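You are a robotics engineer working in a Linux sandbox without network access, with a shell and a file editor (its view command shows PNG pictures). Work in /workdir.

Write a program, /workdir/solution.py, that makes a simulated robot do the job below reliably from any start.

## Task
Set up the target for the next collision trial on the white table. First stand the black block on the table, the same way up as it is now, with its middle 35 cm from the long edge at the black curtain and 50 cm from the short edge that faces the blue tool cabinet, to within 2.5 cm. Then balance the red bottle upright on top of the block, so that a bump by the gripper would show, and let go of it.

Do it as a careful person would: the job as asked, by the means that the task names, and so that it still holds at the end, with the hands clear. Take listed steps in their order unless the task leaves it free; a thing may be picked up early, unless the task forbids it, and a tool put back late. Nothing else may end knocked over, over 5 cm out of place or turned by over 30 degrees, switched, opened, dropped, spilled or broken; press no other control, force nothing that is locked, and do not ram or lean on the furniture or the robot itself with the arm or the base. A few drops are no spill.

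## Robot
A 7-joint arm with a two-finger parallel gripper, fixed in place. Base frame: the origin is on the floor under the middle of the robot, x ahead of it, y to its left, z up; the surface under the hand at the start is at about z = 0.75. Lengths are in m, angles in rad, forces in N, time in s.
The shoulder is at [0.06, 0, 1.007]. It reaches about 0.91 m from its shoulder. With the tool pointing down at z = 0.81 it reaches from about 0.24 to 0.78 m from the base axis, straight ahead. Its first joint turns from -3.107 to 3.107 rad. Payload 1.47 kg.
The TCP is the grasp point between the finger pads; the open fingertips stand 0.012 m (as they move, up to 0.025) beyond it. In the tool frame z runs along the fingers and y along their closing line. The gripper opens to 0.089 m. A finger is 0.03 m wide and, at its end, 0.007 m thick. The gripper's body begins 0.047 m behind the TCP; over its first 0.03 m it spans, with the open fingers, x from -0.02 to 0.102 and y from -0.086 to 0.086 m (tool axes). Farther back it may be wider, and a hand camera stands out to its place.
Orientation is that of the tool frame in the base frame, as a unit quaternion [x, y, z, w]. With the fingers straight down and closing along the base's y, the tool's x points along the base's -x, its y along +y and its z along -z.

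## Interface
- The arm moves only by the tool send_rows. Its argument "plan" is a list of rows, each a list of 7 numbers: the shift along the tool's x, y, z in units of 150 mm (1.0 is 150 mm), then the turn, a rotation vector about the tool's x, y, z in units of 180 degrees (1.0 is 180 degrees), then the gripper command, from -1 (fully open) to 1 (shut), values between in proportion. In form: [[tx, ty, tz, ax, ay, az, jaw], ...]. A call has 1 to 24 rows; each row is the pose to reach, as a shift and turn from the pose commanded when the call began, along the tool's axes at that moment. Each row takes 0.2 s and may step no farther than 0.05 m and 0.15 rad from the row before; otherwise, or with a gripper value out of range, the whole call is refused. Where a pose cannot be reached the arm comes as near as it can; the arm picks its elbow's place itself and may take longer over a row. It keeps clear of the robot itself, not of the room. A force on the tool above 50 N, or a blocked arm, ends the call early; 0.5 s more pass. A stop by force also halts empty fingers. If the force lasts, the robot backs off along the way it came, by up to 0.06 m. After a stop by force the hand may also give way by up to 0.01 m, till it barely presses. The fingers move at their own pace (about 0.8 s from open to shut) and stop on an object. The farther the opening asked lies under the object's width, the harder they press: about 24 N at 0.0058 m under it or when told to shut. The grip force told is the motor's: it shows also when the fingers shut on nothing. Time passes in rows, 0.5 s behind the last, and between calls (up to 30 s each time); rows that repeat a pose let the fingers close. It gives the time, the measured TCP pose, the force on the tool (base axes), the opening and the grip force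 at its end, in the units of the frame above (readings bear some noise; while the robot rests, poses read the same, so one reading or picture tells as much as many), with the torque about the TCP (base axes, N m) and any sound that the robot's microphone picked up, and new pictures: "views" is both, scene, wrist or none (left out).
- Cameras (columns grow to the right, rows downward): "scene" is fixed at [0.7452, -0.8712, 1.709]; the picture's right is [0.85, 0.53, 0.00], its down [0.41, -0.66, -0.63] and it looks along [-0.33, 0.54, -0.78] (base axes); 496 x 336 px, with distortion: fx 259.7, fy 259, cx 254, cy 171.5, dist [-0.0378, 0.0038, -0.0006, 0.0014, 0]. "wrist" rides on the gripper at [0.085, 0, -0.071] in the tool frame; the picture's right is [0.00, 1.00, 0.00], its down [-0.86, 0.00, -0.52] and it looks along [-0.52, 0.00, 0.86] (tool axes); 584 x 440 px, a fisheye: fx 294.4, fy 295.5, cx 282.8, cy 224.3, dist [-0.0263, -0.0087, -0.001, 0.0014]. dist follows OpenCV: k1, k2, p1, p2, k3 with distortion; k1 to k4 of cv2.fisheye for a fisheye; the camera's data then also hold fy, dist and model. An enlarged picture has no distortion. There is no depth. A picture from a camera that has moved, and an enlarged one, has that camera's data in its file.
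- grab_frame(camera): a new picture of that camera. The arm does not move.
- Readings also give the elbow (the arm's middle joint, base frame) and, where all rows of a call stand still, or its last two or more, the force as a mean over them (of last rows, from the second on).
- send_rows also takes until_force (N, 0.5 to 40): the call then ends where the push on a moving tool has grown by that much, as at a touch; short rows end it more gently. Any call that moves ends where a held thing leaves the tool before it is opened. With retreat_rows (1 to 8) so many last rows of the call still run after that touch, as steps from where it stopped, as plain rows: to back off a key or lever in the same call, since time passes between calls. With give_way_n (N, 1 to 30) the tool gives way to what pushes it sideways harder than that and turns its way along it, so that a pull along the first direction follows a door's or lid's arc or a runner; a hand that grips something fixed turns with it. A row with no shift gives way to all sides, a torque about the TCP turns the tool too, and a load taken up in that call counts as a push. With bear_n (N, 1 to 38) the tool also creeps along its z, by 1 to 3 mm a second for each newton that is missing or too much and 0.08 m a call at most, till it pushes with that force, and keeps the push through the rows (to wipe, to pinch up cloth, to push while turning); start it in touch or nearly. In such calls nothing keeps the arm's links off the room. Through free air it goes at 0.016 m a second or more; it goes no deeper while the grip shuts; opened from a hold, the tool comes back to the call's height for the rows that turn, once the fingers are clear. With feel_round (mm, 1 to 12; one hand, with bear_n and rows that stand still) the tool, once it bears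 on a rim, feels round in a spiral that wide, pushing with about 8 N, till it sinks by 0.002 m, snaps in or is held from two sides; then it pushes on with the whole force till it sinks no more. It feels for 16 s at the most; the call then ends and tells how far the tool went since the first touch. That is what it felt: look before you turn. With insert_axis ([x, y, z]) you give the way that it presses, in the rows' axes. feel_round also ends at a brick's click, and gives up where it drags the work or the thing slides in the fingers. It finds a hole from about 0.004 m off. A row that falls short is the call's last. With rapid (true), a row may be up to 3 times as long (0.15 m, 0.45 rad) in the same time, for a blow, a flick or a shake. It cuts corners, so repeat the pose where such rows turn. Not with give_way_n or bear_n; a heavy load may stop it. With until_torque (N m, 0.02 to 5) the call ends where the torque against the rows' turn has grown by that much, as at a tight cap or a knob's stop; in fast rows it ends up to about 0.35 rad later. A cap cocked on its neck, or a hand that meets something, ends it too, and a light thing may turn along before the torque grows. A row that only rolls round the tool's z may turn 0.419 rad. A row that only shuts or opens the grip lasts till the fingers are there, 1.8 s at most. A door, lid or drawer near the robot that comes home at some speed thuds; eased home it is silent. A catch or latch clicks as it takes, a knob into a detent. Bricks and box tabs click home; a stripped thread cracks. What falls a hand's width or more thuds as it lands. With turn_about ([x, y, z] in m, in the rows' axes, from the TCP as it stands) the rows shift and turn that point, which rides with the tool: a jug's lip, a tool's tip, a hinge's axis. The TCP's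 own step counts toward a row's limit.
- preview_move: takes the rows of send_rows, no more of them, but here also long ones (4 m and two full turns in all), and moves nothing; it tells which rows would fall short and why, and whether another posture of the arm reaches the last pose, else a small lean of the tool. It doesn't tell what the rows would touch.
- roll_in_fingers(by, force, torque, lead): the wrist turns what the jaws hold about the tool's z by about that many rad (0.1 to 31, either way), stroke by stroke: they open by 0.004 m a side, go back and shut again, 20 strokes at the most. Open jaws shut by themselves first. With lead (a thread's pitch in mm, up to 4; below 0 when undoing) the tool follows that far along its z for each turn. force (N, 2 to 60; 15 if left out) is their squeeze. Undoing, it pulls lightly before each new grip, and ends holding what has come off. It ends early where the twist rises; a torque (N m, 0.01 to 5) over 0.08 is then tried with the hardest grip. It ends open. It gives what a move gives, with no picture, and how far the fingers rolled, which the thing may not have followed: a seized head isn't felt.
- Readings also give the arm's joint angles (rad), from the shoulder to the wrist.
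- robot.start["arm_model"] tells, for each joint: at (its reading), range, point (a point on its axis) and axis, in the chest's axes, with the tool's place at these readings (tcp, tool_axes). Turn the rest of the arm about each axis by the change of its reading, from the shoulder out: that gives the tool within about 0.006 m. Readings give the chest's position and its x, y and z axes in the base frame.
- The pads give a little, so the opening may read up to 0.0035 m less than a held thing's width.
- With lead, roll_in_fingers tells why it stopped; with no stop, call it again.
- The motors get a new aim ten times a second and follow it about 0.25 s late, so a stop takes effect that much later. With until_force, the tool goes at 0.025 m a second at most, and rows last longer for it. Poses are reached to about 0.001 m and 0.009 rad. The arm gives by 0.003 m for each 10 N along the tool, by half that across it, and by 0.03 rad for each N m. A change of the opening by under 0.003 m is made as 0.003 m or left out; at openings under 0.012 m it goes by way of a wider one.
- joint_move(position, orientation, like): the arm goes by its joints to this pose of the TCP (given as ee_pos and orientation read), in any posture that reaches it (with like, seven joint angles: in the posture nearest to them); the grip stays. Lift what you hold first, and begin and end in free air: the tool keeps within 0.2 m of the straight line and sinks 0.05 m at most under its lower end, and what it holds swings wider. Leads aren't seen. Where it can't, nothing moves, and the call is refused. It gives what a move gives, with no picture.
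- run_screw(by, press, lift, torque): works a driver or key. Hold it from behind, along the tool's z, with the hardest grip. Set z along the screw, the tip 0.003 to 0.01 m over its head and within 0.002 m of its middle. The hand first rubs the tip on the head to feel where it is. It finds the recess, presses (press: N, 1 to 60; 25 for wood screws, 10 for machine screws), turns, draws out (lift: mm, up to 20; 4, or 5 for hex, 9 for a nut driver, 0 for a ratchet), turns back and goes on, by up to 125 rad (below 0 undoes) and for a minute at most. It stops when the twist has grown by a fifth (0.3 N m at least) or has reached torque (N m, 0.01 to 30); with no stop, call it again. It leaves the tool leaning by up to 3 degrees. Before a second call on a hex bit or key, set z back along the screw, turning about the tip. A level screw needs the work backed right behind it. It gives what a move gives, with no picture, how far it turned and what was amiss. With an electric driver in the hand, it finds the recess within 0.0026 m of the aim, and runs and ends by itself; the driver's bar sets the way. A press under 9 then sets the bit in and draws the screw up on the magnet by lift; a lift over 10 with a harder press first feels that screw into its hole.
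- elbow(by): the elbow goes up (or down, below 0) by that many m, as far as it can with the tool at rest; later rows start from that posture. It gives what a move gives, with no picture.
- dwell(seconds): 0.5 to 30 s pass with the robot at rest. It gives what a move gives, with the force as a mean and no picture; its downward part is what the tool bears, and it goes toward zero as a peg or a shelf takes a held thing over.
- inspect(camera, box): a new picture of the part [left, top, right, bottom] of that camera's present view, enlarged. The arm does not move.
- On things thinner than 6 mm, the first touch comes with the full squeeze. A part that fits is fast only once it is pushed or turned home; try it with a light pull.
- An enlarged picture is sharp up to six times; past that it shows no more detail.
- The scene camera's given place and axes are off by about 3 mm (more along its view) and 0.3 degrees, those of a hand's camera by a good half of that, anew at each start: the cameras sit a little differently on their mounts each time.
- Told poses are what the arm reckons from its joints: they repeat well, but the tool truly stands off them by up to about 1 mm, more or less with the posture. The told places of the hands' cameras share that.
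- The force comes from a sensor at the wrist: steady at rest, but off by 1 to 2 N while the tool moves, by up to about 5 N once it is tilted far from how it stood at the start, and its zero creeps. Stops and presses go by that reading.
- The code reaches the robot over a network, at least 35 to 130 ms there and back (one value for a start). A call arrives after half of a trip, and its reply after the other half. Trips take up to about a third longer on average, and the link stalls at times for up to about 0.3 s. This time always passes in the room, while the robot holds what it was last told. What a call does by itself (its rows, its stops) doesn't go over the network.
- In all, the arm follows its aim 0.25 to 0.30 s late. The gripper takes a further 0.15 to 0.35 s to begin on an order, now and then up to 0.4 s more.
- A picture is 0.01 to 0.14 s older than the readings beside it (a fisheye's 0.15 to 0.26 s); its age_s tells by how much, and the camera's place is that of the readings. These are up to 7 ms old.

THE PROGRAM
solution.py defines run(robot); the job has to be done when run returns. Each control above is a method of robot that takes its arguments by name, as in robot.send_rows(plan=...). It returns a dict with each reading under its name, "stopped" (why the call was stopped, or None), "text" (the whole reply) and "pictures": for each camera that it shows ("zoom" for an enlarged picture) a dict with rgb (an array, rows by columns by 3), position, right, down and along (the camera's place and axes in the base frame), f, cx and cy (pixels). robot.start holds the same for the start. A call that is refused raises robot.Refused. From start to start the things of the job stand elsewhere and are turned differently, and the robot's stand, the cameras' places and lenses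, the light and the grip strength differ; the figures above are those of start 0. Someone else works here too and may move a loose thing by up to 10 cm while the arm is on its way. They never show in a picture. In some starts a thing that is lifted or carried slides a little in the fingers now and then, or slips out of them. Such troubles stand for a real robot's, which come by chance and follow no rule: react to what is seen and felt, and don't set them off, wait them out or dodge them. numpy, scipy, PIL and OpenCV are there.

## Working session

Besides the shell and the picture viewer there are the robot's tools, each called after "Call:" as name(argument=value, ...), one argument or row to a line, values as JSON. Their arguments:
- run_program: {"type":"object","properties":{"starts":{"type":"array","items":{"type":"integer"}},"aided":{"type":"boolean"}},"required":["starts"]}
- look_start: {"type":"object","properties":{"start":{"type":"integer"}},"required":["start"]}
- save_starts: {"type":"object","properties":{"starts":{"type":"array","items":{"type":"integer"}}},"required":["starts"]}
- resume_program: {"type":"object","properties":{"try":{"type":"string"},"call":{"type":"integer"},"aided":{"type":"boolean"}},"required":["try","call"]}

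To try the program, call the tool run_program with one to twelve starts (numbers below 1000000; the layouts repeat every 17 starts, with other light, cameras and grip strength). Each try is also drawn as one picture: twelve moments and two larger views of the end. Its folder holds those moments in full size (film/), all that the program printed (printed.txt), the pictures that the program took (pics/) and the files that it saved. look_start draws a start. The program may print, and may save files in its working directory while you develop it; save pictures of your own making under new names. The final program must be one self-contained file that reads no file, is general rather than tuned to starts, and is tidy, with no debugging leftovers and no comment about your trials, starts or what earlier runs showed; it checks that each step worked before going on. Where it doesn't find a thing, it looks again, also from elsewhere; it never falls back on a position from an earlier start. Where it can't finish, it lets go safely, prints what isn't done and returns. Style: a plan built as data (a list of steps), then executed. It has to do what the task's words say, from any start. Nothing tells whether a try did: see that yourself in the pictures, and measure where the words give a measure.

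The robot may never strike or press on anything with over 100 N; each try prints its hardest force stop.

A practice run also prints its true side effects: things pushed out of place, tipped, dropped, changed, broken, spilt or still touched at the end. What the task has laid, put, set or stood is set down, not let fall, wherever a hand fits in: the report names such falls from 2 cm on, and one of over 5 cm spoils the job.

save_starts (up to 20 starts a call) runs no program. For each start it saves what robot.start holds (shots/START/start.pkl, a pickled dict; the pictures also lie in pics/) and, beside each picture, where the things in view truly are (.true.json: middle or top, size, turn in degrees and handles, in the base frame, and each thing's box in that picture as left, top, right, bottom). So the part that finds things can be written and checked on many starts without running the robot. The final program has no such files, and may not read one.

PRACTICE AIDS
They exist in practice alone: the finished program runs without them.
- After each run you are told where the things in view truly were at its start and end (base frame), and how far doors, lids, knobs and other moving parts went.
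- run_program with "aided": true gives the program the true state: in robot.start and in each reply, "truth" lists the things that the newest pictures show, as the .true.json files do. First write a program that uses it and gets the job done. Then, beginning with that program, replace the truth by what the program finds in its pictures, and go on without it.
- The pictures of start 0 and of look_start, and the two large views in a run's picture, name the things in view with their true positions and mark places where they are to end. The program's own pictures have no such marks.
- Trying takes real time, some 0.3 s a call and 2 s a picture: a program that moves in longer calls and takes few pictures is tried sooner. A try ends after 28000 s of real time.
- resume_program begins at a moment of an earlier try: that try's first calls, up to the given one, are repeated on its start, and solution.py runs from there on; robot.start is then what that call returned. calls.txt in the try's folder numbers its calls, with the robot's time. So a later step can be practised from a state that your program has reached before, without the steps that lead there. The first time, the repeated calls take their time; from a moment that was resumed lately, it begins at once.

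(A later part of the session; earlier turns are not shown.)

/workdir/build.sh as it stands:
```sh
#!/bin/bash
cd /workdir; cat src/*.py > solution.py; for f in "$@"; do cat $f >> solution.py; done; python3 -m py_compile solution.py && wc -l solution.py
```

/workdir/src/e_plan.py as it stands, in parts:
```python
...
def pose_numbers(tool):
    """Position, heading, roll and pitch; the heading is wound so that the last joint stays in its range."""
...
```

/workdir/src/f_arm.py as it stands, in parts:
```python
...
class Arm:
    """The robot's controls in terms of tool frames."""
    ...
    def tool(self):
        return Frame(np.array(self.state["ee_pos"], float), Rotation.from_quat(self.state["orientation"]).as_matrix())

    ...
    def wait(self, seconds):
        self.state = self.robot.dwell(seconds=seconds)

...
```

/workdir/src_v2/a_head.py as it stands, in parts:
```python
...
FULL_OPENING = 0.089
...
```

View /workdir/runs/016_start200/film.png

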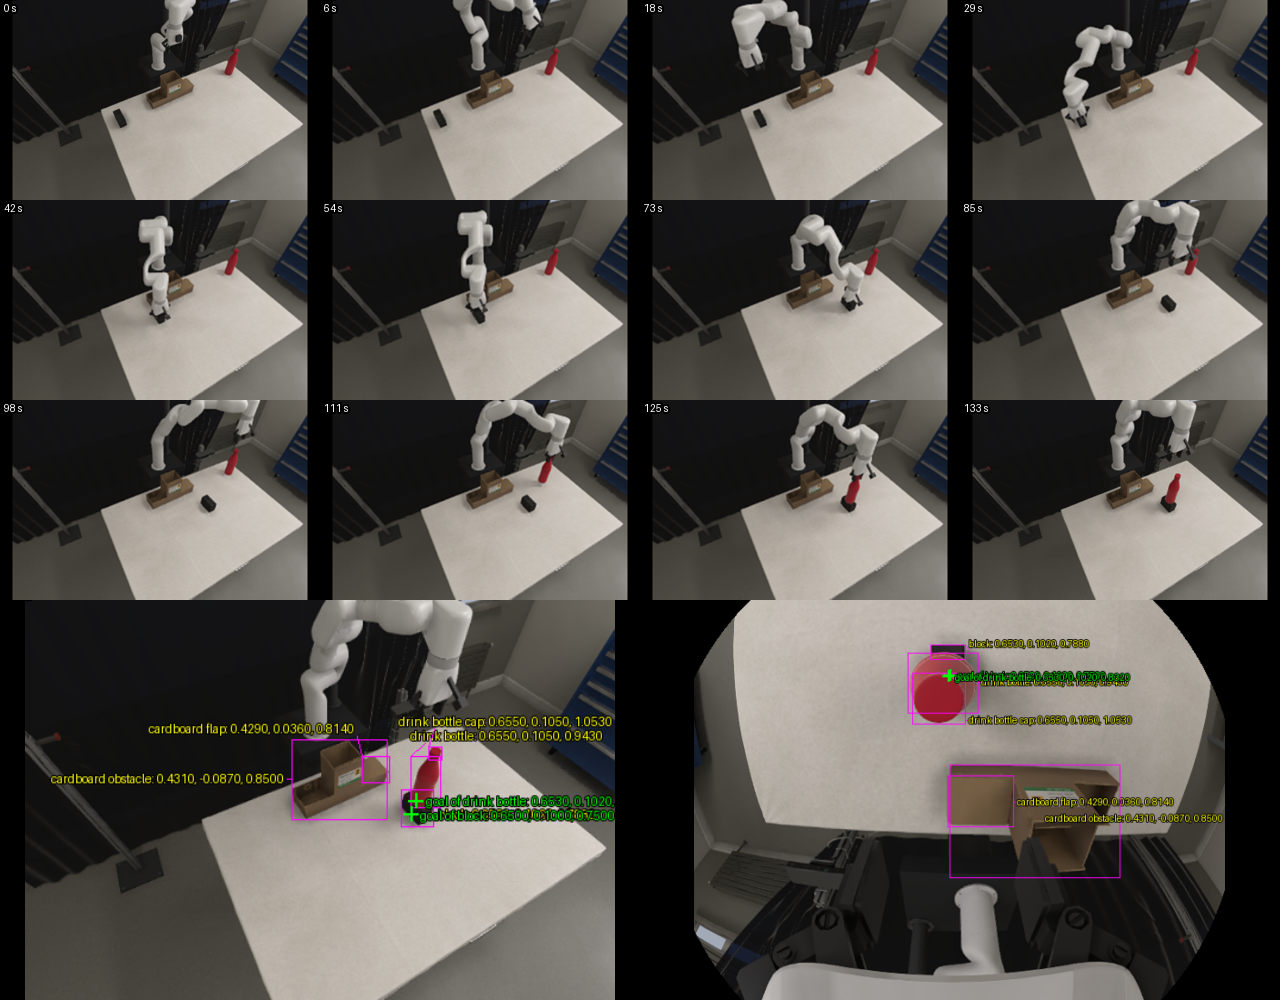

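Call:
run_program(
  starts=[212,213,214,215,216,4711,31337,52001,77777,123456,640213,900001],
)

```text
start 212: the program ran to its end; ended at 129 s after 92 calls; force stops 0; side effects: none; picture: runs/017_start212/film.png
truly, at the start (base frame, m): block middle [-0.019, -0.774, 0.788], turned 47.0 degrees; white table top [0.307, -0.449, 0.75], turned 45.0 degrees; drink bottle middle [0.504, -0.261, 0.867], turned 72.0 degrees; drink bottle cap middle [0.504, -0.261, 0.978], turned 72.0 degrees; cardboard flap middle [0.284, -0.251, 0.814], turned to -0.0 degrees (shut 0.0, open 150.0); cardboard obstacle middle [0.199, -0.339, 0.85], turned 46.0 degrees
truly, at the end (base frame, m): block middle [0.431, -0.424, 0.788], turned 47.0 degrees; white table top [0.307, -0.449, 0.75], turned 45.0 degrees; drink bottle middle [0.434, -0.422, 0.943], turned 71.0 degrees; drink bottle cap middle [0.434, -0.422, 1.053], turned 71.0 degrees; cardboard flap middle [0.284, -0.251, 0.814], turned to -0.0 degrees (shut 0.0, open 150.0); cardboard obstacle middle [0.199, -0.339, 0.85], turned 46.0 degrees
truly, parts that move: cardboard flap turns from 0 (shut) to 150 (open) degrees: -0 at the start, -0 to -0 on the way, -0 at the end
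Done: the block stands 5 mm from its mark, the bottle 3 mm from the block's middle.

start 213: the program ran to its end; ended at 100 s after 74 calls; force stops 0; side effects: none; picture: runs/017_start213/film.png
truly, at the start (base frame, m): block middle [0.063, -0.38, 0.788], turned 47.0 degrees; white table top [0.378, -0.378, 0.75], turned 45.0 degrees; drink bottle middle [0.659, -0.043, 0.867], turned 114.0 degrees; cardboard obstacle middle [0.39, -0.149, 0.85], turned 46.0 degrees; cardboard flap middle [0.475, -0.06, 0.814], turned to -0.0 degrees (shut 0.0, open 150.0); drink bottle cap middle [0.659, -0.043, 0.978], turned 114.0 degrees
truly, at the end (base frame, m): block middle [0.501, -0.353, 0.788], turned 47.0 degrees; white table top [0.378, -0.378, 0.75], turned 45.0 degrees; drink bottle middle [0.503, -0.352, 0.943], turned 114.0 degrees; drink bottle cap middle [0.503, -0.352, 1.053], turned 114.0 degrees; cardboard obstacle middle [0.39, -0.149, 0.85], turned 46.0 degrees
truly, parts that move: cardboard flap turns from 0 (shut) to 150 (open) degrees: -0 at the start, -0 to -0 on the way, -0 at the end; depth camera turns from 5 (shut) to -20 (open) degrees: 5 at the start, 5 to 5 on the way, 5 at the end
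Done: the block stands 4 mm from its mark, the bottle 2 mm from the block's middle.

start 214: the program ran to its end; ended at 125 s after 93 calls; force stops 0; side effects: none; picture: runs/017_start214/film.png
truly, at the start (base frame, m): block middle [0.5, -0.51, 0.788], turned 92.0 degrees; white table top [0.485, -0.05, 0.75], turned 90.0 degrees; drink bottle middle [0.248, 0.354, 0.867], turned 164.0 degrees; cardboard obstacle middle [0.331, -0.072, 0.85], turned 92.0 degrees; cardboard flap middle [0.329, 0.051, 0.814], turned to -0.0 degrees (shut 0.0, open 150.0); drink bottle cap middle [0.248, 0.354, 0.978], turned 164.0 degrees
truly, at the end (base frame, m): block middle [0.553, 0.053, 0.788], turned 92.0 degrees; white table top [0.485, -0.05, 0.75], turned 90.0 degrees; drink bottle middle [0.555, 0.055, 0.943], turned 164.0 degrees; drink bottle cap middle [0.555, 0.055, 1.053], turned 164.0 degrees; cardboard flap middle [0.329, 0.051, 0.814], turned to -0.0 degrees (shut 0.0, open 150.0); cardboard obstacle middle [0.331, -0.072, 0.85], turned 92.0 degrees
truly, parts that move: cardboard flap turns from 0 (shut) to 150 (open) degrees: -0 at the start, -0 to -0 on the way, -0 at the end; left table drawer slides from 0 (shut) to 330 (open) mm: 0 at the start, 0 to 0 on the way, 0 at the end; depth camera turns from 5 (shut) to -20 (open) degrees: 5 at the start, 5 to 5 on the way, 5 at the end
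Could not stand the block on its mark: the block has slid 39 mm in the fingers.
Done: the block stands 2 mm from its mark, the bottle 2 mm from the block's middle.

start 215: the program ran to its end; ended at 184 s after 132 calls; force stops 0; side effects: none; picture: runs/017_start215/film.png
truly, at the start (base frame, m): block middle [0.411, -0.479, 0.788], turned 92.0 degrees; white table top [0.535, 0.0, 0.75], turned 90.0 degrees; drink bottle middle [0.395, 0.241, 0.867], turned 121.0 degrees; drink bottle cap middle [0.395, 0.241, 0.978], turned 121.0 degrees; cardboard flap middle [0.379, 0.021, 0.814], turned to -0.0 degrees (shut 0.0, open 150.0); cardboard obstacle middle [0.381, -0.102, 0.85], turned 92.0 degrees
truly, at the end (base frame, m): block middle [0.604, 0.103, 0.788], turned 92.0 degrees; white table top [0.535, 0.0, 0.75], turned 90.0 degrees; drink bottle middle [0.606, 0.104, 0.943], turned 121.0 degrees; drink bottle cap middle [0.606, 0.104, 1.053], turned 121.0 degrees; cardboard flap middle [0.379, 0.021, 0.814], turned to -0.0 degrees (shut 0.0, open 150.0)
truly, parts that move: cardboard flap turns from 0 (shut) to 150 (open) degrees: -0 at the start, -0 to -0 on the way, -0 at the end; left table drawer slides from 0 (shut) to 330 (open) mm: 0 at the start, 0 to 0 on the way, 0 at the end; right table drawer slides from 0 (shut) to 330 (open) mm: 0 at the start, 0 to 0 on the way, 0 at the end; depth camera turns from 5 (shut) to -20 (open) degrees: 5 at the start, 5 to 5 on the way, 5 at the end
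Could not stand the block on its mark: the block has slid 39 mm in the fingers.
Could not stand the block on its mark: the block has slid 41 mm in the fingers.
Could not pick up the block: the block has slid 31 mm in the fingers.
Done: the block stands 2 mm from its mark, the bottle 3 mm from the block's middle.

start 216: the program ran to its end; ended at 112 s after 78 calls; force stops 0; side effects: none; picture: runs/017_start216/film.png
truly, at the start (base frame, m): block middle [0.251, -0.449, 0.788], turned 92.0 degrees; white table top [0.485, -0.05, 0.75], turned 90.0 degrees; drink bottle middle [0.317, 0.277, 0.867], turned 176.0 degrees; cardboard obstacle middle [0.331, -0.17, 0.85], turned 92.0 degrees; cardboard flap middle [0.329, -0.047, 0.814], turned to -0.0 degrees (shut 0.0, open 150.0)
truly, at the end (base frame, m): block middle [0.555, 0.054, 0.788], turned 91.0 degrees; white table top [0.485, -0.05, 0.75], turned 90.0 degrees; drink bottle middle [0.558, 0.055, 0.943], turned 176.0 degrees; drink bottle cap middle [0.558, 0.055, 1.053], turned 176.0 degrees; cardboard flap middle [0.329, -0.047, 0.814], turned to -0.0 degrees (shut 0.0, open 150.0)
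truly, parts that move: cardboard flap turns from 0 (shut) to 150 (open) degrees: -0 at the start, -0 to -0 on the way, -0 at the end; depth camera turns from 5 (shut) to -20 (open) degrees: 5 at the start, 5 to 5 on the way, 5 at the end
Done: the block stands 2 mm from its mark, the bottle 5 mm from the block's middle.

start 4711: the program ran to its end; ended at 103 s after 76 calls; force stops 0; side effects: none; picture: runs/017_start4711/film.png
truly, at the start (base frame, m): block middle [0.082, -0.41, 0.788], turned 47.0 degrees; white table top [0.414, -0.414, 0.75], turned 45.0 degrees; drink bottle middle [0.518, 0.011, 0.867], turned 96.0 degrees; cardboard obstacle middle [0.305, -0.206, 0.85], turned 46.0 degrees; cardboard flap middle [0.39, -0.118, 0.814], turned to -0.0 degrees (shut 0.0, open 150.0); drink bottle cap middle [0.518, 0.011, 0.978], turned 96.0 degrees
truly, at the end (base frame, m): block middle [0.532, -0.392, 0.788], turned 46.0 degrees; white table top [0.414, -0.414, 0.75], turned 45.0 degrees; drink bottle middle [0.535, -0.392, 0.943], turned 96.0 degrees; drink bottle cap middle [0.535, -0.392, 1.053], turned 96.0 degrees; cardboard obstacle middle [0.305, -0.206, 0.85], turned 46.0 degrees; cardboard flap middle [0.39, -0.118, 0.814], turned to -0.0 degrees (shut 0.0, open 150.0)
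truly, parts that move: cardboard flap turns from 0 (shut) to 150 (open) degrees: -0 at the start, -0 to -0 on the way, -0 at the end; right table drawer slides from 0 (shut) to 330 (open) mm: 0 at the start, 0 to 0 on the way, 0 at the end; depth camera turns from 5 (shut) to -20 (open) degrees: 5 at the start, 5 to 5 on the way, 5 at the end
Done: the block stands 3 mm from its mark, the bottle 3 mm from the block's middle.

start 31337: the program ran to its end; ended at 183 s after 129 calls; force stops 0; side effects: none; picture: runs/017_start31337/film.png
truly, at the start (base frame, m): block middle [0.424, -0.466, 0.788], turned 92.0 degrees; white table top [0.535, 0.0, 0.75], turned 90.0 degrees; drink bottle middle [0.315, 0.556, 0.867], turned -41.0 degrees
truly, at the end (base frame, m): block middle [0.603, 0.104, 0.788], turned 91.0 degrees; white table top [0.535, 0.0, 0.75], turned 90.0 degrees; drink bottle middle [0.603, 0.107, 0.943], turned -43.0 degrees; drink bottle cap middle [0.603, 0.107, 1.053], turned -43.0 degrees; cardboard obstacle middle [0.381, 0.105, 0.85], turned 92.0 degrees; cardboard flap middle [0.379, 0.228, 0.814], turned to -0.0 degrees (shut 0.0, open 150.0)
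truly, parts that move: cardboard flap turns from 0 (shut) to 150 (open) degrees: -0 at the start, -0 to -0 on the way, -0 at the end; depth camera turns from 5 (shut) to -20 (open) degrees: 5 at the start, 5 to 5 on the way, 5 at the end
Could not stand the block on its mark: the block has slid 46 mm in the fingers.
Could not pick up the block: the block has slid 40 mm in the fingers.
Could not stand the block on its mark: the block has slid 42 mm in the fingers.
Done: the block stands 4 mm from its mark, the bottle 0 mm from the block's middle.

start 52001: the program ran to its end; ended at 263 s after 182 calls; force stops 0; side effects: none; picture: runs/017_start52001/film.png
truly, at the start (base frame, m): block middle [0.176, -0.436, 0.788], turned 47.0 degrees; white table top [0.378, -0.449, 0.75], turned 45.0 degrees; drink bottle middle [0.605, -0.168, 0.867], turned -12.0 degrees; cardboard obstacle middle [0.384, -0.226, 0.85], turned 46.0 degrees; drink bottle cap middle [0.605, -0.168, 0.978], turned -12.0 degrees; cardboard flap middle [0.469, -0.137, 0.814], turned to -0.0 degrees (shut 0.0, open 150.0)
truly, at the end (base frame, m): block middle [0.499, -0.424, 0.788], turned 47.0 degrees; white table top [0.378, -0.449, 0.75], turned 45.0 degrees; drink bottle middle [0.502, -0.423, 0.943], turned -1.0 degrees; drink bottle cap middle [0.502, -0.423, 1.053], turned -1.0 degrees; cardboard obstacle middle [0.384, -0.226, 0.85], turned 46.0 degrees; cardboard flap middle [0.469, -0.137, 0.814], turned to -0.0 degrees (shut 0.0, open 150.0)
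truly, parts that move: cardboard flap turns from 0 (shut) to 150 (open) degrees: -0 at the start, -0 to -0 on the way, -0 at the end; depth camera turns from 5 (shut) to -20 (open) degrees: 5 at the start, 5 to 5 on the way, 5 at the end
Could not stand the block on its mark: the block has slid 42 mm in the fingers.
Could not pick up the block: the block has slid 37 mm in the fingers.
Could not check the target: the bottle does not stand on the middle of the block.
Done: the block stands 3 mm from its mark, the bottle 1 mm from the block's middle.

start 77777: the program ran to its end; ended at 107 s after 76 calls; force stops 0; side effects: none; picture: runs/017_start77777/film.png
truly, at the start (base frame, m): block middle [0.082, -0.41, 0.788], turned 47.0 degrees; white table top [0.414, -0.414, 0.75], turned 45.0 degrees; drink bottle middle [0.518, 0.011, 0.867], turned 96.0 degrees; cardboard obstacle middle [0.305, -0.206, 0.85], turned 46.0 degrees
truly, at the end (base frame, m): block middle [0.535, -0.387, 0.788], turned 48.0 degrees; white table top [0.414, -0.414, 0.75], turned 45.0 degrees; drink bottle middle [0.536, -0.386, 0.943], turned 96.0 degrees; drink bottle cap middle [0.536, -0.386, 1.053], turned 96.0 degrees; cardboard obstacle middle [0.305, -0.206, 0.85], turned 46.0 degrees; cardboard flap middle [0.39, -0.117, 0.814], turned to -0.0 degrees (shut 0.0, open 150.0)
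truly, parts that move: cardboard flap turns from 0 (shut) to 150 (open) degrees: -0 at the start, -0 to -0 on the way, -0 at the end; depth camera turns from 5 (shut) to -20 (open) degrees: 5 at the start, 5 to 5 on the way, 5 at the end
Done: the block stands 4 mm from its mark, the bottle 1 mm from the block's middle.

start 123456: the program ran to its end; ended at 106 s after 76 calls; force stops 0; side effects: none; picture: runs/017_start123456/film.png
truly, at the start (base frame, m): block middle [0.082, -0.41, 0.788], turned 47.0 degrees; white table top [0.414, -0.414, 0.75], turned 45.0 degrees; drink bottle middle [0.518, 0.011, 0.867], turned 96.0 degrees; cardboard obstacle middle [0.305, -0.206, 0.85], turned 46.0 degrees; cardboard flap middle [0.39, -0.118, 0.814], turned to -0.0 degrees (shut 0.0, open 150.0); drink bottle cap middle [0.518, 0.011, 0.978], turned 96.0 degrees
truly, at the end (base frame, m): block middle [0.536, -0.386, 0.788], turned 47.0 degrees; white table top [0.414, -0.414, 0.75], turned 45.0 degrees; drink bottle middle [0.538, -0.386, 0.943], turned 96.0 degrees; drink bottle cap middle [0.538, -0.386, 1.053], turned 96.0 degrees; cardboard obstacle middle [0.305, -0.206, 0.85], turned 46.0 degrees; cardboard flap middle [0.39, -0.118, 0.814], turned to -0.0 degrees (shut 0.0, open 150.0)
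truly, parts that move: cardboard flap turns from 0 (shut) to 150 (open) degrees: -0 at the start, -0 to -0 on the way, -0 at the end; depth camera turns from 5 (shut) to -20 (open) degrees: 5 at the start, 5 to 5 on the way, 5 at the end
Done: the block stands 3 mm from its mark, the bottle 3 mm from the block's middle.

start 640213: the program ran to its end; ended at 106 s after 76 calls; force stops 0; side effects: none; picture: runs/017_start640213/film.png
truly, at the start (base frame, m): block middle [0.5, -0.51, 0.788], turned 92.0 degrees; white table top [0.485, -0.05, 0.75], turned 90.0 degrees; drink bottle middle [0.248, 0.354, 0.867], turned 164.0 degrees; drink bottle cap middle [0.248, 0.354, 0.978], turned 164.0 degrees; cardboard flap middle [0.329, 0.051, 0.814], turned to -0.0 degrees (shut 0.0, open 150.0); cardboard obstacle middle [0.331, -0.072, 0.85], turned 92.0 degrees
truly, at the end (base frame, m): block middle [0.553, 0.054, 0.788], turned 92.0 degrees; white table top [0.485, -0.05, 0.75], turned 90.0 degrees; drink bottle middle [0.554, 0.055, 0.943], turned 164.0 degrees; drink bottle cap middle [0.554, 0.055, 1.053], turned 164.0 degrees; cardboard flap middle [0.329, 0.051, 0.814], turned to -0.0 degrees (shut 0.0, open 150.0); cardboard obstacle middle [0.331, -0.072, 0.85], turned 92.0 degrees
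truly, parts that move: cardboard flap turns from 0 (shut) to 150 (open) degrees: -0 at the start, -0 to -0 on the way, -0 at the end; left table drawer slides from 0 (shut) to 330 (open) mm: 0 at the start, 0 to 0 on the way, 0 at the end; depth camera turns from 5 (shut) to -20 (open) degrees: 5 at the start, 5 to 5 on the way, 5 at the end
Done: the block stands 3 mm from its mark, the bottle 3 mm from the block's middle.

start 900001: the program ran to its end; ended at 98 s after 71 calls; force stops 0; side effects: none; picture: runs/017_start900001/film.png
truly, at the start (base frame, m): block middle [0.016, -0.549, 0.788], turned 47.0 degrees; white table top [0.343, -0.414, 0.75], turned 45.0 degrees; drink bottle middle [0.606, -0.078, 0.867], turned 34.0 degrees; cardboard obstacle middle [0.197, -0.342, 0.85], turned 46.0 degrees; cardboard flap middle [0.282, -0.253, 0.814], turned to -0.0 degrees (shut 0.0, open 150.0)
truly, at the end (base frame, m): block middle [0.465, -0.388, 0.788], turned 47.0 degrees; white table top [0.343, -0.414, 0.75], turned 45.0 degrees; drink bottle middle [0.469, -0.387, 0.943], turned 35.0 degrees; drink bottle cap middle [0.469, -0.387, 1.053], turned 35.0 degrees; cardboard flap middle [0.282, -0.253, 0.814], turned to -0.0 degrees (shut 0.0, open 150.0); cardboard obstacle middle [0.197, -0.342, 0.85], turned 46.0 degrees
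truly, parts that move: cardboard flap turns from 0 (shut) to 150 (open) degrees: -0 at the start, -0 to -0 on the way, -0 at the end; left table drawer slides from 0 (shut) to 330 (open) mm: 0 at the start, 0 to 0 on the way, 0 at the end; right table drawer slides from 0 (shut) to 330 (open) mm: 0 at the start, 0 to 0 on the way, 0 at the end; depth camera turns from 5 (shut) to -20 (open) degrees: 5 at the start, 5 to 5 on the way, 5 at the end
Done: the block stands 3 mm from its mark, the bottle 3 mm from the block's middle.
```

View /workdir/runs/017_start52001/film.png

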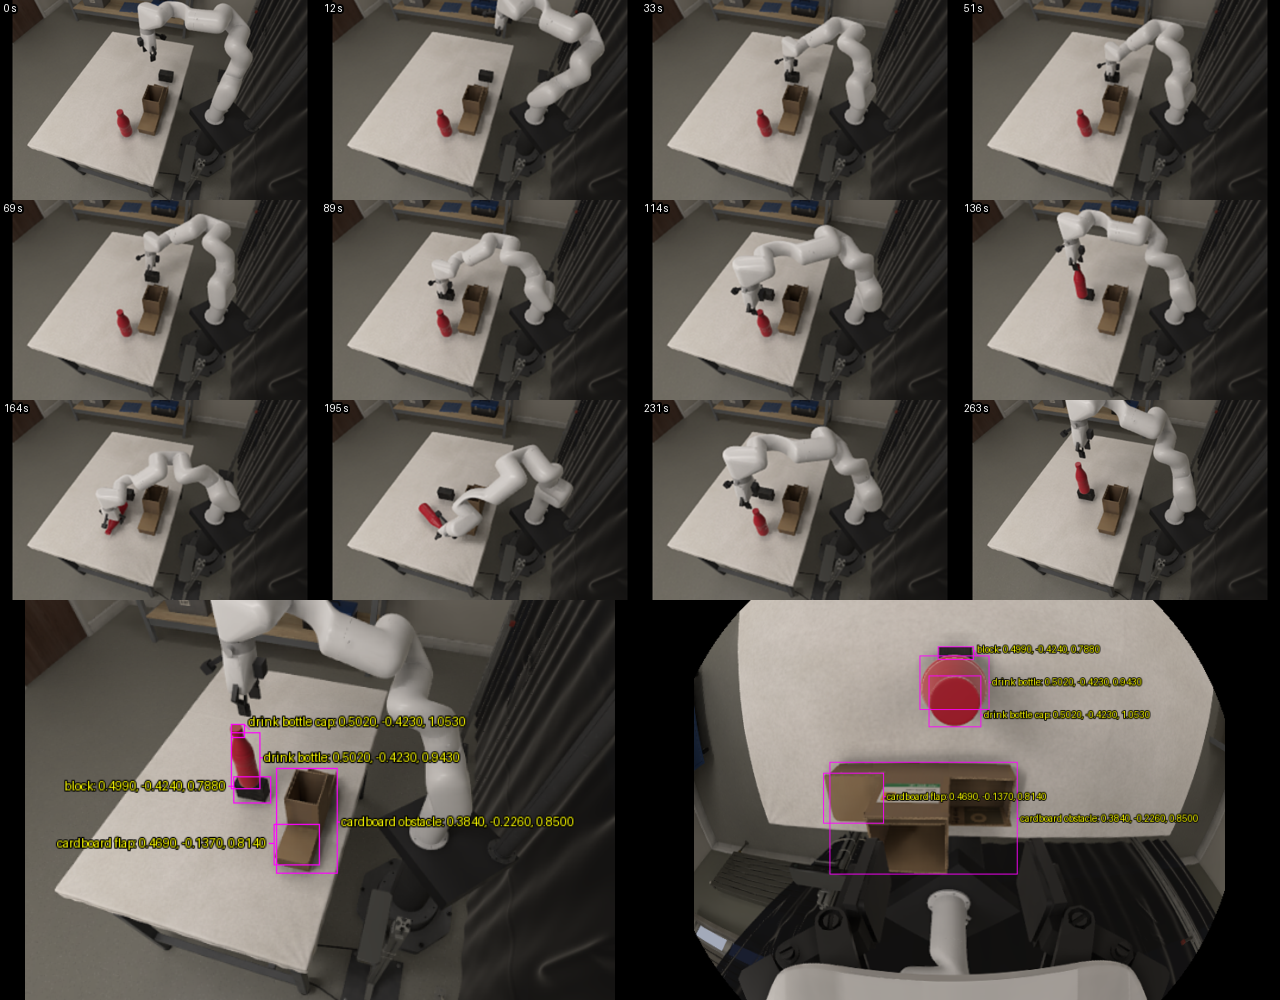

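```bash
cd /workdir && ls runs/017_start52001/pics | grep png | tr '\n' ' '; echo; sed -n '100,182p' runs/017_start52001/calls.txt | cut -c1-130
```

```text
000_scene.png 000_wrist.png 001_scene.png 002_wrist.png 007_wrist.png 010_wrist.png 014_wrist.png 019_wrist.png 022_wrist.png 026_wrist.png 029_wrist.png 032_wrist.png 042_wrist.png 045_wrist.png 049_wrist.png 052_wrist.png 062_wrist.png 066_wrist.png 069_wrist.png 073_wrist.png 075_wrist.png 078_wrist.png 080_wrist.png 094_wrist.png 100_wrist.png 104_wrist.png 107_wrist.png 111_wrist.png 113_wrist.png 114_wrist.png 117_wrist.png 127_wrist.png 128_wrist.png 132_wrist.png 139_wrist.png 142_wrist.png 146_wrist.png 149_wrist.png 163_wrist.png 166_wrist.png 169_wrist.png 173_wrist.png 176_wrist.png 189_wrist.png 192_wrist.png 195_wrist.png 198_wrist.png 201_wrist.png 202_wrist.png 204_wrist.png 214_wrist.png 
100 134.0 s send_rows
101 135.1 s dwell
102 136.5 s send_rows
103 138.9 s send_rows
104 140.8 s send_rows
105 142.9 s dwell
106 142.9 s grab_frame
107 143.3 s grab_frame
108 145.7 s joint_move
109 146.9 s send_rows
110 146.9 s grab_frame
111 148.9 s dwell
112 150.3 s send_rows
113 152.9 s joint_move
114 154.1 s send_rows
115 156.7 s send_rows
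116 156.8 s grab_frame
117 157.9 s send_rows
118 159.5 s send_rows
119 159.5 s grab_frame
120 160.9 s send_rows
121 163.9 s send_rows
122 164.0 s grab_frame
123 166.0 s send_rows
124 167.8 s send_rows
125 167.8 s grab_frame
126 172.8 s send_rows
127 176.8 s send_rows
128 178.4 s send_rows
129 179.4 s dwell
130 180.6 s send_rows
131 182.8 s send_rows
132 186.2 s send_rows
133 191.0 s joint_move
134 192.2 s send_rows
135 194.8 s send_rows
136 194.8 s grab_frame
137 196.4 s send_rows
138 197.6 s send_rows
139 197.6 s grab_frame
140 199.0 s send_rows
141 202.0 s send_rows
142 202.1 s grab_frame
143 203.8 s send_rows
144 205.6 s send_rows
145 205.6 s grab_frame
146 210.1 s send_rows
147 214.3 s send_rows
148 214.3 s grab_frame
149 216.2 s send_rows
150 218.0 s send_rows
151 219.2 s send_rows
152 220.3 s dwell
153 221.7 s send_rows
154 223.9 s send_rows
155 226.5 s send_rows
156 228.3 s joint_move
157 229.5 s send_rows
158 231.1 s send_rows
159 231.1 s grab_frame
160 232.6 s send_rows
161 233.8 s send_rows
162 233.8 s grab_frame
163 235.2 s send_rows
164 238.2 s send_rows
165 238.3 s grab_frame
166 240.2 s send_rows
167 242.0 s send_rows
168 242.0 s grab_frame
169 244.9 s send_rows
170 244.9 s grab_frame
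171 245.3 s grab_frame
172 249.1 s send_rows
173 249.2 s grab_frame
174 250.3 s send_rows
175 252.8 s send_rows
176 254.6 s send_rows
177 255.6 s dwell
178 257.0 s send_rows
179 259.2 s send_rows
180 261.2 s send_rows
181 263.3 s dwell
182 263.3 s grab_frame
```

```bash
cd /workdir && cp solution.py solution_016.py && python3 - <<'E'
import cv2,numpy as np
d='runs/017_start52001/pics/'
ims=[cv2.imread(d+f'{n}_wrist.png') for n in ('107','111','113','114','117','127')]
ims=[cv2.resize(i,None,fx=.8,fy=.8) for i in ims]
cv2.imwrite('m.png',np.vstack([np.hstack(ims[:3]),np.hstack(ims[3:])]))
E
./build.sh devtail.py
```

```text
1500 solution.py
```

View /workdir/m.png

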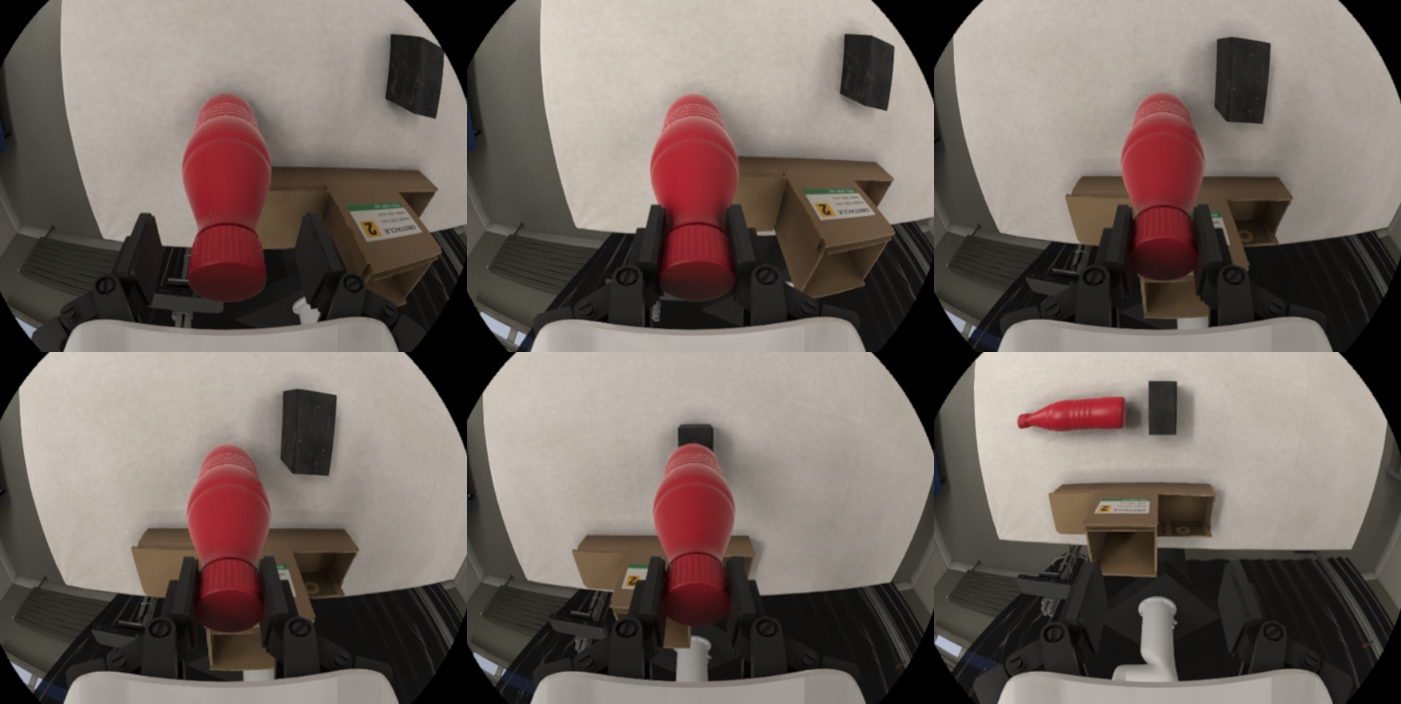

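Call:
run_program(
  starts=[52001],
  aided=true,
)

```text
start 52001: the program ran to its end; ended at 97 s after 72 calls; force stops 0; side effects: none; picture: runs/018_start52001/film.png
truly, at the start (base frame, m): block middle [0.176, -0.436, 0.788], turned 47.0 degrees; white table top [0.378, -0.449, 0.75], turned 45.0 degrees; drink bottle middle [0.605, -0.168, 0.867], turned -12.0 degrees; cardboard obstacle middle [0.384, -0.226, 0.85], turned 46.0 degrees; drink bottle cap middle [0.605, -0.168, 0.978], turned -12.0 degrees; cardboard flap middle [0.469, -0.137, 0.814], turned to -0.0 degrees (shut 0.0, open 150.0)
truly, at the end (base frame, m): block middle [0.499, -0.425, 0.788], turned 47.0 degrees; white table top [0.378, -0.449, 0.75], turned 45.0 degrees; drink bottle middle [0.501, -0.425, 0.943], turned -14.0 degrees; drink bottle cap middle [0.501, -0.425, 1.053], turned -14.0 degrees; cardboard obstacle middle [0.384, -0.226, 0.85], turned 46.0 degrees; cardboard flap middle [0.469, -0.137, 0.814], turned to -0.0 degrees (shut 0.0, open 150.0)
truly, parts that move: cardboard flap turns from 0 (shut) to 150 (open) degrees: -0 at the start, -0 to -0 on the way, -0 at the end; depth camera turns from 5 (shut) to -20 (open) degrees: 5 at the start, 5 to 5 on the way, 5 at the end
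[96.7] Done: the block stands 3 mm from its mark, the bottle 2 mm from the block's middle.
```

```bash
cd /workdir && sed -n '88,107p' runs/017_start52001/calls.txt; ls runs/017_start52001 runs/017_start52001/film; cat runs/017_start52001/pics/117_wrist.json | head -c 900; echo; tail -22 runs/018_start52001/log.txt | cut -c1-220
```

```text
88 117.9 s send_rows
89 117.9 s grab_frame
90 119.8 s send_rows
91 121.6 s send_rows
92 121.7 s grab_frame
93 124.6 s send_rows
94 124.7 s grab_frame
95 125.0 s grab_frame
96 128.9 s send_rows
97 129.0 s grab_frame
98 130.2 s send_rows
99 132.8 s send_rows
100 134.0 s send_rows
101 135.1 s dwell
102 136.5 s send_rows
103 138.9 s send_rows
104 140.8 s send_rows
105 142.9 s dwell
106 142.9 s grab_frame
107 143.3 s grab_frame
runs/017_start52001:
calls.txt
film
film.png
pics
printed.txt
solution.py

runs/017_start52001/film:
00_0s.png
01_12s.png
02_33s.png
03_51s.png
04_69s.png
05_89s.png
06_114s.png
07_136s.png
08_164s.png
09_195s.png
10_231s.png
11_263s.png
{"position": [0.5645, -0.4821, 1.1557], "right": [-0.6841, -0.7294, 0.0014], "down": [-0.6211, 0.5834, 0.5233], "along": [-0.3826, 0.3572, -0.8521], "f": 294.4, "cx": 282.8, "cy": 224.3, "fy": 295.5, "dist": [-0.0263, -0.0087, -0.001, 0.0014], "model": "fisheye", "age_s": 0.228}
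  #59 t78.7 send_rows 10 [0.5265, -0.3116, 1.014] w0.0328 F[-0.4, 0.8, -0.6] q[-0.5, 0.3, -0.1, 1.5, 0.0, 1.3, 0.1] el1.2731 
  #60 picture ['wrist']
      refit block [0.498, -0.424, 0.788] h137 tilt0.0 m0.97 s0.93 TRUE [0.499, -0.425, 0.788] tilt0
      refit_held bottle [0.524, -0.31, 0.905] h0 tilt0.0 m0.99 s0.77 TRUE [0.527, -0.311, 0.907] tilt0
  #61 picture ['wrist']
      refit block [0.498, -0.423, 0.788] h137 tilt0.0 m0.97 s0.94 TRUE [0.499, -0.425, 0.788] tilt0
      refit_held bottle [0.524, -0.31, 0.905] h0 tilt0.0 m0.99 s0.77 TRUE [0.527, -0.311, 0.907] tilt0
  #62 t83.1 send_rows 15 [0.5007, -0.4251, 1.0735] w0.0328 F[-0.8, 0.7, -0.5] q[-0.7, 0.6, -0.2, 1.0, 0.1, 1.6, -0.1] el1.23 
  #63 picture ['wrist']
      refit_held bottle [0.497, -0.424, 0.96] h0 tilt0.1 m0.99 s0.80 TRUE [0.5, -0.425, 0.963] tilt0
      refit block [0.496, -0.424, 0.788] h136 tilt0.0 m0.63 s0.26 TRUE [0.499, -0.425, 0.788] tilt0
  #64 t84.3 send_rows 2 [0.5016, -0.4246, 1.0669] w0.0328 F[-0.1, 0.2, -0.5] q[-0.7, 0.5, -0.2, 1.0, 0.1, 1.6, -0.1] el1.2308 
  #65 t86.8 send_rows 16 [0.5021, -0.4252, 1.0541] w0.0328 F[-0.6, 0.6, 0.4] q[-0.7, 0.5, -0.2, 1.1, 0.1, 1.5, -0.1] el1.2341 stopped in row 10: the force on the tool changed by as much as was asked; the commanded pose n
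  #66 t88.0 send_rows 1 [0.5024, -0.4243, 1.0541] w0.0396 F[-0.6, 0.4, 0.2] q[-0.7, 0.5, -0.2, 1.1, 0.1, 1.5, -0.1] el1.234 
  #67 t89.0 dwell 0 [0.5024, -0.4243, 1.0541] w0.0396 F[-0.6, 0.4, 0.2] q[-0.7, 0.5, -0.2, 1.1, 0.1, 1.5, -0.1] el1.234 
  #68 t90.4 send_rows 1 [0.5024, -0.4243, 1.0541] w0.0637 F[-0.6, 0.5, 0.1] q[-0.7, 0.5, -0.2, 1.1, 0.1, 1.5, -0.1] el1.234 
  #69 t92.6 send_rows 8 [0.4803, -0.4037, 1.1242] w0.0637 F[-0.3, 0.2, -0.1] q[-0.7, 0.5, -0.2, 1.0, 0.1, 1.7, -0.1] el1.2451 
  #70 t94.6 send_rows 7 [0.4511, -0.3767, 1.174] w0.0637 F[-0.9, 0.3, 0.0] q[-0.6, 0.4, -0.2, 1.0, 0.1, 1.8, -0.1] el1.262 
  #71 t96.7 dwell 0 [0.4511, -0.3767, 1.1738] w0.0637 F[-0.8, 0.2, 0.0] q[-0.6, 0.4, -0.2, 1.0, 0.1, 1.8, -0.1] el1.262 
  #72 picture ['wrist']
      refit bottle [0.499, -0.425, 0.945] h0 tilt0.0 m0.94 s0.79 TRUE [0.501, -0.425, 0.943] tilt0
>> Done: the block stands 3 mm from its mark, the bottle 2 mm from the block's middle.
```

```bash
cd /workdir && cat > hook_watch.py <<'E'

def DEVHOOK(robot, log):
    arm=Arm(robot); ims=[]
    def shot(tag):
        o=robot.grab_frame(camera='wrist'); T={t['name']:t for t in o.get('truth') or []}
        z=robot.inspect(camera='scene',box=[190,90,270,190]); 
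        for t in z.get('truth') or []: T.setdefault(t['name'],t)
        b=T.get('drink bottle',{}); c=T.get('drink bottle cap',{})
        print(tag,np.round(arm.tool.origin,4),np.round(pose_numbers(arm.tool)[3:],3),'w',arm.opening,'F',arm.force,'Tq',arm.state['wrist_torque'],'bottle',b.get('centre'),b.get('tilt'),'cap',c.get('centre'),'block',T.get('block',{}).get('centre'))
    shot('resume')
    for i in range(3):
        arm.jaw=1-2*arm.opening/FULL_OPENING
        arm.wait(0.5); shot('wait')
    return True
E
./build.sh devtail.py hook_watch.py
```

```text
1514 solution.py
```

Call:
resume_program(
  try="017_start52001",
  call=99,
  aided=true,
)

```text
start 52001: the program ran to its end; ended at 136 s after 11 calls; force stops 0; side effects: red bottle/cap is still touched; picture: runs/019_start52001/film.png
truly, at the start (base frame, m): block middle [0.176, -0.436, 0.788], turned 47.0 degrees; white table top [0.378, -0.449, 0.75], turned 45.0 degrees; drink bottle middle [0.605, -0.168, 0.867], turned -12.0 degrees; cardboard obstacle middle [0.384, -0.226, 0.85], turned 46.0 degrees; drink bottle cap middle [0.605, -0.168, 0.978], turned -12.0 degrees; cardboard flap middle [0.469, -0.137, 0.814], turned to -0.0 degrees (shut 0.0, open 150.0)
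truly, at the end (base frame, m): block middle [0.499, -0.424, 0.788], turned 47.0 degrees; white table top [0.378, -0.449, 0.75], turned 45.0 degrees; drink bottle middle [0.502, -0.424, 0.943], turned -17.0 degrees; drink bottle cap middle [0.502, -0.424, 1.054], turned -17.0 degrees; cardboard obstacle middle [0.384, -0.226, 0.85], turned 46.0 degrees; cardboard flap middle [0.469, -0.137, 0.814], turned to -0.0 degrees (shut 0.0, open 150.0)
truly, parts that move: cardboard flap turns from 0 (shut) to 150 (open) degrees: -0 at the start, -0 to -0 on the way, -0 at the end; depth camera turns from 5 (shut) to -20 (open) degrees: 5 at the start, 5 to 5 on the way, 5 at the end
[132.8] resume [ 0.5014 -0.4243  1.0665] [-0.754 -0.    -0.006] w 0.0328 F [0.  0.6 0.2] Tq [-0.1, 0.0, 0.02] bottle [0.502, -0.424, 0.943] 0 cap [0.502, -0.425, 1.054] block [0.499, -0.424, 0.788]
[134.0] wait [ 0.5013 -0.4243  1.0665] [-0.754 -0.    -0.006] w 0.0328 F [-0.3  0.5 -0.1] Tq [-0.08, -0.04, 0.01] bottle [0.502, -0.424, 0.943] 0 cap [0.502, -0.424, 1.054] block [0.499, -0.424, 0.788]
[135.2] wait [ 0.5014 -0.4243  1.0665] [-0.754 -0.    -0.006] w 0.0328 F [-0.2  0.8 -0.1] Tq [-0.14, -0.01, 0.01] bottle [0.502, -0.424, 0.943] 0 cap [0.502, -0.424, 1.054] block [0.499, -0.424, 0.788]
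[136.3] wait [ 0.5014 -0.4243  1.0665] [-0.754 -0.    -0.006] w 0.0328 F [ 0.   0.6 -0.2] Tq [-0.1, 0.01, 0.01] bottle [0.502, -0.424, 0.943] 0 cap [0.502, -0.425, 1.054] block [0.499, -0.424, 0.788]
```

Call:
resume_program(
  try="017_start52001",
  call=101,
  aided=true,
)

```text
start 52001: the program ran to its end; ended at 139 s after 11 calls; force stops 0; side effects: red bottle/cap is still touched; picture: runs/020_start52001/film.png
truly, at the start (base frame, m): block middle [0.176, -0.436, 0.788], turned 47.0 degrees; white table top [0.378, -0.449, 0.75], turned 45.0 degrees; drink bottle middle [0.605, -0.168, 0.867], turned -12.0 degrees; cardboard obstacle middle [0.384, -0.226, 0.85], turned 46.0 degrees; drink bottle cap middle [0.605, -0.168, 0.978], turned -12.0 degrees; cardboard flap middle [0.469, -0.137, 0.814], turned to -0.0 degrees (shut 0.0, open 150.0)
truly, at the end (base frame, m): block middle [0.499, -0.424, 0.788], turned 47.0 degrees; white table top [0.378, -0.449, 0.75], turned 45.0 degrees; drink bottle middle [0.505, -0.42, 0.943], turned -17.0 degrees; drink bottle cap middle [0.504, -0.422, 1.054], turned -17.0 degrees; cardboard obstacle middle [0.384, -0.226, 0.85], turned 46.0 degrees; cardboard flap middle [0.469, -0.137, 0.814], turned to -0.0 degrees (shut 0.0, open 150.0)
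truly, parts that move: cardboard flap turns from 0 (shut) to 150 (open) degrees: -0 at the start, -0 to -0 on the way, -0 at the end
[135.1] resume [ 0.5013 -0.4244  1.0664] [-0.745 -0.003 -0.007] w 0.04 F [-0.1  0.5 -0.6] Tq [-0.09, 0.0, 0.01] bottle [0.505, -0.42, 0.943] 1 cap [0.504, -0.422, 1.054] block [0.499, -0.424, 0.788]
[136.2] wait [ 0.5013 -0.4244  1.0664] [-0.745 -0.    -0.006] w 0.04 F [-0.2  0.6 -0.6] Tq [-0.1, -0.02, 0.01] bottle [0.505, -0.42, 0.943] 1 cap [0.504, -0.422, 1.054] block [0.499, -0.424, 0.788]
[137.4] wait [ 0.5013 -0.4244  1.0664] [-0.745 -0.003 -0.007] w 0.04 F [-0.2  0.4 -0.7] Tq [-0.07, -0.02, 0.01] bottle [0.505, -0.42, 0.943] 1 cap [0.504, -0.422, 1.054] block [0.499, -0.424, 0.788]
[138.5] wait [ 0.5013 -0.4244  1.0664] [-0.745 -0.003 -0.007] w 0.04 F [ 0.   0.5 -0.8] Tq [-0.08, 0.01, 0.01] bottle [0.505, -0.42, 0.943] 1 cap [0.504, -0.422, 1.054] block [0.499, -0.424, 0.788]
```

Call:
resume_program(
  try="017_start52001",
  call=102,
  aided=true,
)

```text
start 52001: the program ran to its end; ended at 140 s after 11 calls; force stops 0; side effects: red bottle/cap is still touched; picture: runs/021_start52001/film.png
truly, at the start (base frame, m): block middle [0.176, -0.436, 0.788], turned 47.0 degrees; white table top [0.378, -0.449, 0.75], turned 45.0 degrees; drink bottle middle [0.605, -0.168, 0.867], turned -12.0 degrees; cardboard obstacle middle [0.384, -0.226, 0.85], turned 46.0 degrees; drink bottle cap middle [0.605, -0.168, 0.978], turned -12.0 degrees; cardboard flap middle [0.469, -0.137, 0.814], turned to -0.0 degrees (shut 0.0, open 150.0)
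truly, at the end (base frame, m): block middle [0.499, -0.424, 0.788], turned 47.0 degrees; white table top [0.378, -0.449, 0.75], turned 45.0 degrees; drink bottle middle [0.522, -0.402, 0.946], turned -17.0 degrees; drink bottle cap middle [0.512, -0.414, 1.055], turned -17.0 degrees; cardboard obstacle middle [0.384, -0.226, 0.85], turned 46.0 degrees; cardboard flap middle [0.469, -0.137, 0.814], turned to -0.0 degrees (shut 0.0, open 150.0)
truly, parts that move: cardboard flap turns from 0 (shut) to 150 (open) degrees: -0 at the start, -0 to -0 on the way, -0 at the end
[136.5] resume [ 0.5014 -0.4244  1.0663] [-0.745 -0.003 -0.007] w 0.0641 F [-0.1  0.5 -0.7] Tq [-0.08, 0.0, 0.01] bottle [0.522, -0.402, 0.946] 8 cap [0.512, -0.414, 1.055] block [0.499, -0.424, 0.788]
[137.6] wait [ 0.5014 -0.4244  1.0663] [-0.745 -0.003 -0.007] w 0.0641 F [-0.3  0.7 -0.8] Tq [-0.11, -0.04, 0.01] bottle [0.522, -0.402, 0.946] 8 cap [0.512, -0.414, 1.055] block [0.499, -0.424, 0.788]
[138.8] wait [ 0.5014 -0.4244  1.0663] [-0.745 -0.003 -0.007] w 0.0641 F [ 0.   0.5 -0.4] Tq [-0.09, 0.01, 0.01] bottle [0.522, -0.402, 0.946] 8 cap [0.512, -0.414, 1.055] block [0.499, -0.424, 0.788]
[139.9] wait [ 0.5014 -0.4244  1.0664] [-0.745 -0.003 -0.007] w 0.0641 F [-0.2  0.3 -0.5] Tq [-0.05, -0.02, 0.01] bottle [0.522, -0.402, 0.946] 8 cap [0.512, -0.414, 1.055] block [0.499, -0.424, 0.788]
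```

Call:
resume_program(
  try="017_start52001",
  call=103,
  aided=true,
)

```text
start 52001: the program ran to its end; ended at 142 s after 11 calls; force stops 0; side effects: red bottle tipped; red bottle was dropped, not set down; picture: runs/022_start52001/film.png
truly, at the start (base frame, m): block middle [0.176, -0.436, 0.788], turned 47.0 degrees; white table top [0.378, -0.449, 0.75], turned 45.0 degrees; drink bottle middle [0.605, -0.168, 0.867], turned -12.0 degrees; cardboard obstacle middle [0.384, -0.226, 0.85], turned 46.0 degrees; drink bottle cap middle [0.605, -0.168, 0.978], turned -12.0 degrees; cardboard flap middle [0.469, -0.137, 0.814], turned to -0.0 degrees (shut 0.0, open 150.0)
truly, at the end (base frame, m): block middle [0.499, -0.424, 0.788], turned 47.0 degrees; white table top [0.378, -0.449, 0.75], turned 45.0 degrees; drink bottle middle [0.627, -0.283, 0.784], turned -46.0 degrees; cardboard obstacle middle [0.384, -0.226, 0.85], turned 46.0 degrees; cardboard flap middle [0.469, -0.137, 0.814], turned to -0.0 degrees (shut 0.0, open 150.0)
truly, parts that move: cardboard flap turns from 0 (shut) to 150 (open) degrees: -0 at the start, -0 to -0 on the way, -0 at the end
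[138.9] resume [ 0.4729 -0.3964  1.1366] [-0.745 -0.    -0.006] w 0.0641 F [-0.4  0.  -0.5] Tq [-0.01, -0.05, 0.0] bottle [0.627, -0.283, 0.784] 89 cap None block [0.499, -0.424, 0.788]
[140.0] wait [ 0.4728 -0.3965  1.1364] [-0.745 -0.    -0.006] w 0.0641 F [-0.4  0.1 -0.7] Tq [-0.01, -0.05, 0.0] bottle [0.627, -0.283, 0.784] 89 cap None block [0.499, -0.424, 0.788]
[141.2] wait [ 0.4728 -0.3965  1.1364] [-0.745 -0.    -0.006] w 0.0641 F [-0.2  0.1 -0.5] Tq [-0.01, -0.02, 0.0] bottle [0.627, -0.283, 0.784] 89 cap None block [0.499, -0.424, 0.788]
[142.3] wait [ 0.4728 -0.3965  1.1364] [-0.745 -0.    -0.006] w 0.0641 F [-0.3 -0.1 -0.7] Tq [0.02, -0.04, 0.0] bottle [0.627, -0.283, 0.784] 89 cap None block [0.499, -0.424, 0.788]
```

Call:
resume_program(
  try="017_start52001",
  call=97,
  aided=true,
)

```text
start 52001: the program ran to its end; ended at 133 s after 11 calls; force stops 0; side effects: red bottle/cap is still touched; picture: runs/023_start52001/film.png
truly, at the start (base frame, m): block middle [0.176, -0.436, 0.788], turned 47.0 degrees; white table top [0.378, -0.449, 0.75], turned 45.0 degrees; drink bottle middle [0.605, -0.168, 0.867], turned -12.0 degrees; cardboard obstacle middle [0.384, -0.226, 0.85], turned 46.0 degrees; drink bottle cap middle [0.605, -0.168, 0.978], turned -12.0 degrees; cardboard flap middle [0.469, -0.137, 0.814], turned to -0.0 degrees (shut 0.0, open 150.0)
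truly, at the end (base frame, m): block middle [0.499, -0.424, 0.788], turned 47.0 degrees; white table top [0.378, -0.449, 0.75], turned 45.0 degrees; drink bottle middle [0.503, -0.422, 0.964], turned -17.0 degrees; drink bottle cap middle [0.502, -0.423, 1.074], turned -17.0 degrees; cardboard obstacle middle [0.384, -0.226, 0.85], turned 46.0 degrees; cardboard flap middle [0.469, -0.137, 0.814], turned to -0.0 degrees (shut 0.0, open 150.0)
truly, parts that move: cardboard flap turns from 0 (shut) to 150 (open) degrees: -0 at the start, -0 to -0 on the way, -0 at the end; depth camera turns from 5 (shut) to -20 (open) degrees: 5 at the start, 5 to 5 on the way, 5 at the end
[129.0] resume [ 0.5014 -0.4228  1.0871] [-0.754 -0.    -0.006] w 0.0328 F [-0.1  0.4 -0.8] Tq [-0.07, 0.0, 0.01] bottle [0.503, -0.422, 0.964] 0 cap [0.502, -0.423, 1.074] block [0.499, -0.424, 0.788]
[130.1] wait [ 0.5015 -0.4227  1.0872] [-0.754 -0.    -0.006] w 0.0328 F [-0.3  0.1 -0.7] Tq [-0.02, -0.03, 0.0] bottle [0.503, -0.422, 0.964] 0 cap [0.502, -0.423, 1.074] block [0.499, -0.424, 0.788]
[131.3] wait [ 0.5015 -0.4227  1.0871] [-0.754 -0.    -0.006] w 0.0328 F [-0.3  0.3 -0.5] Tq [-0.04, -0.03, 0.01] bottle [0.503, -0.422, 0.964] 0 cap [0.502, -0.423, 1.074] block [0.499, -0.424, 0.788]
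[132.4] wait [ 0.5015 -0.4227  1.0871] [-0.754 -0.    -0.006] w 0.0328 F [-0.2  0.3 -0.4] Tq [-0.05, -0.02, 0.01] bottle [0.503, -0.422, 0.964] 0 cap [0.502, -0.423, 1.074] block [0.499, -0.424, 0.788]
```

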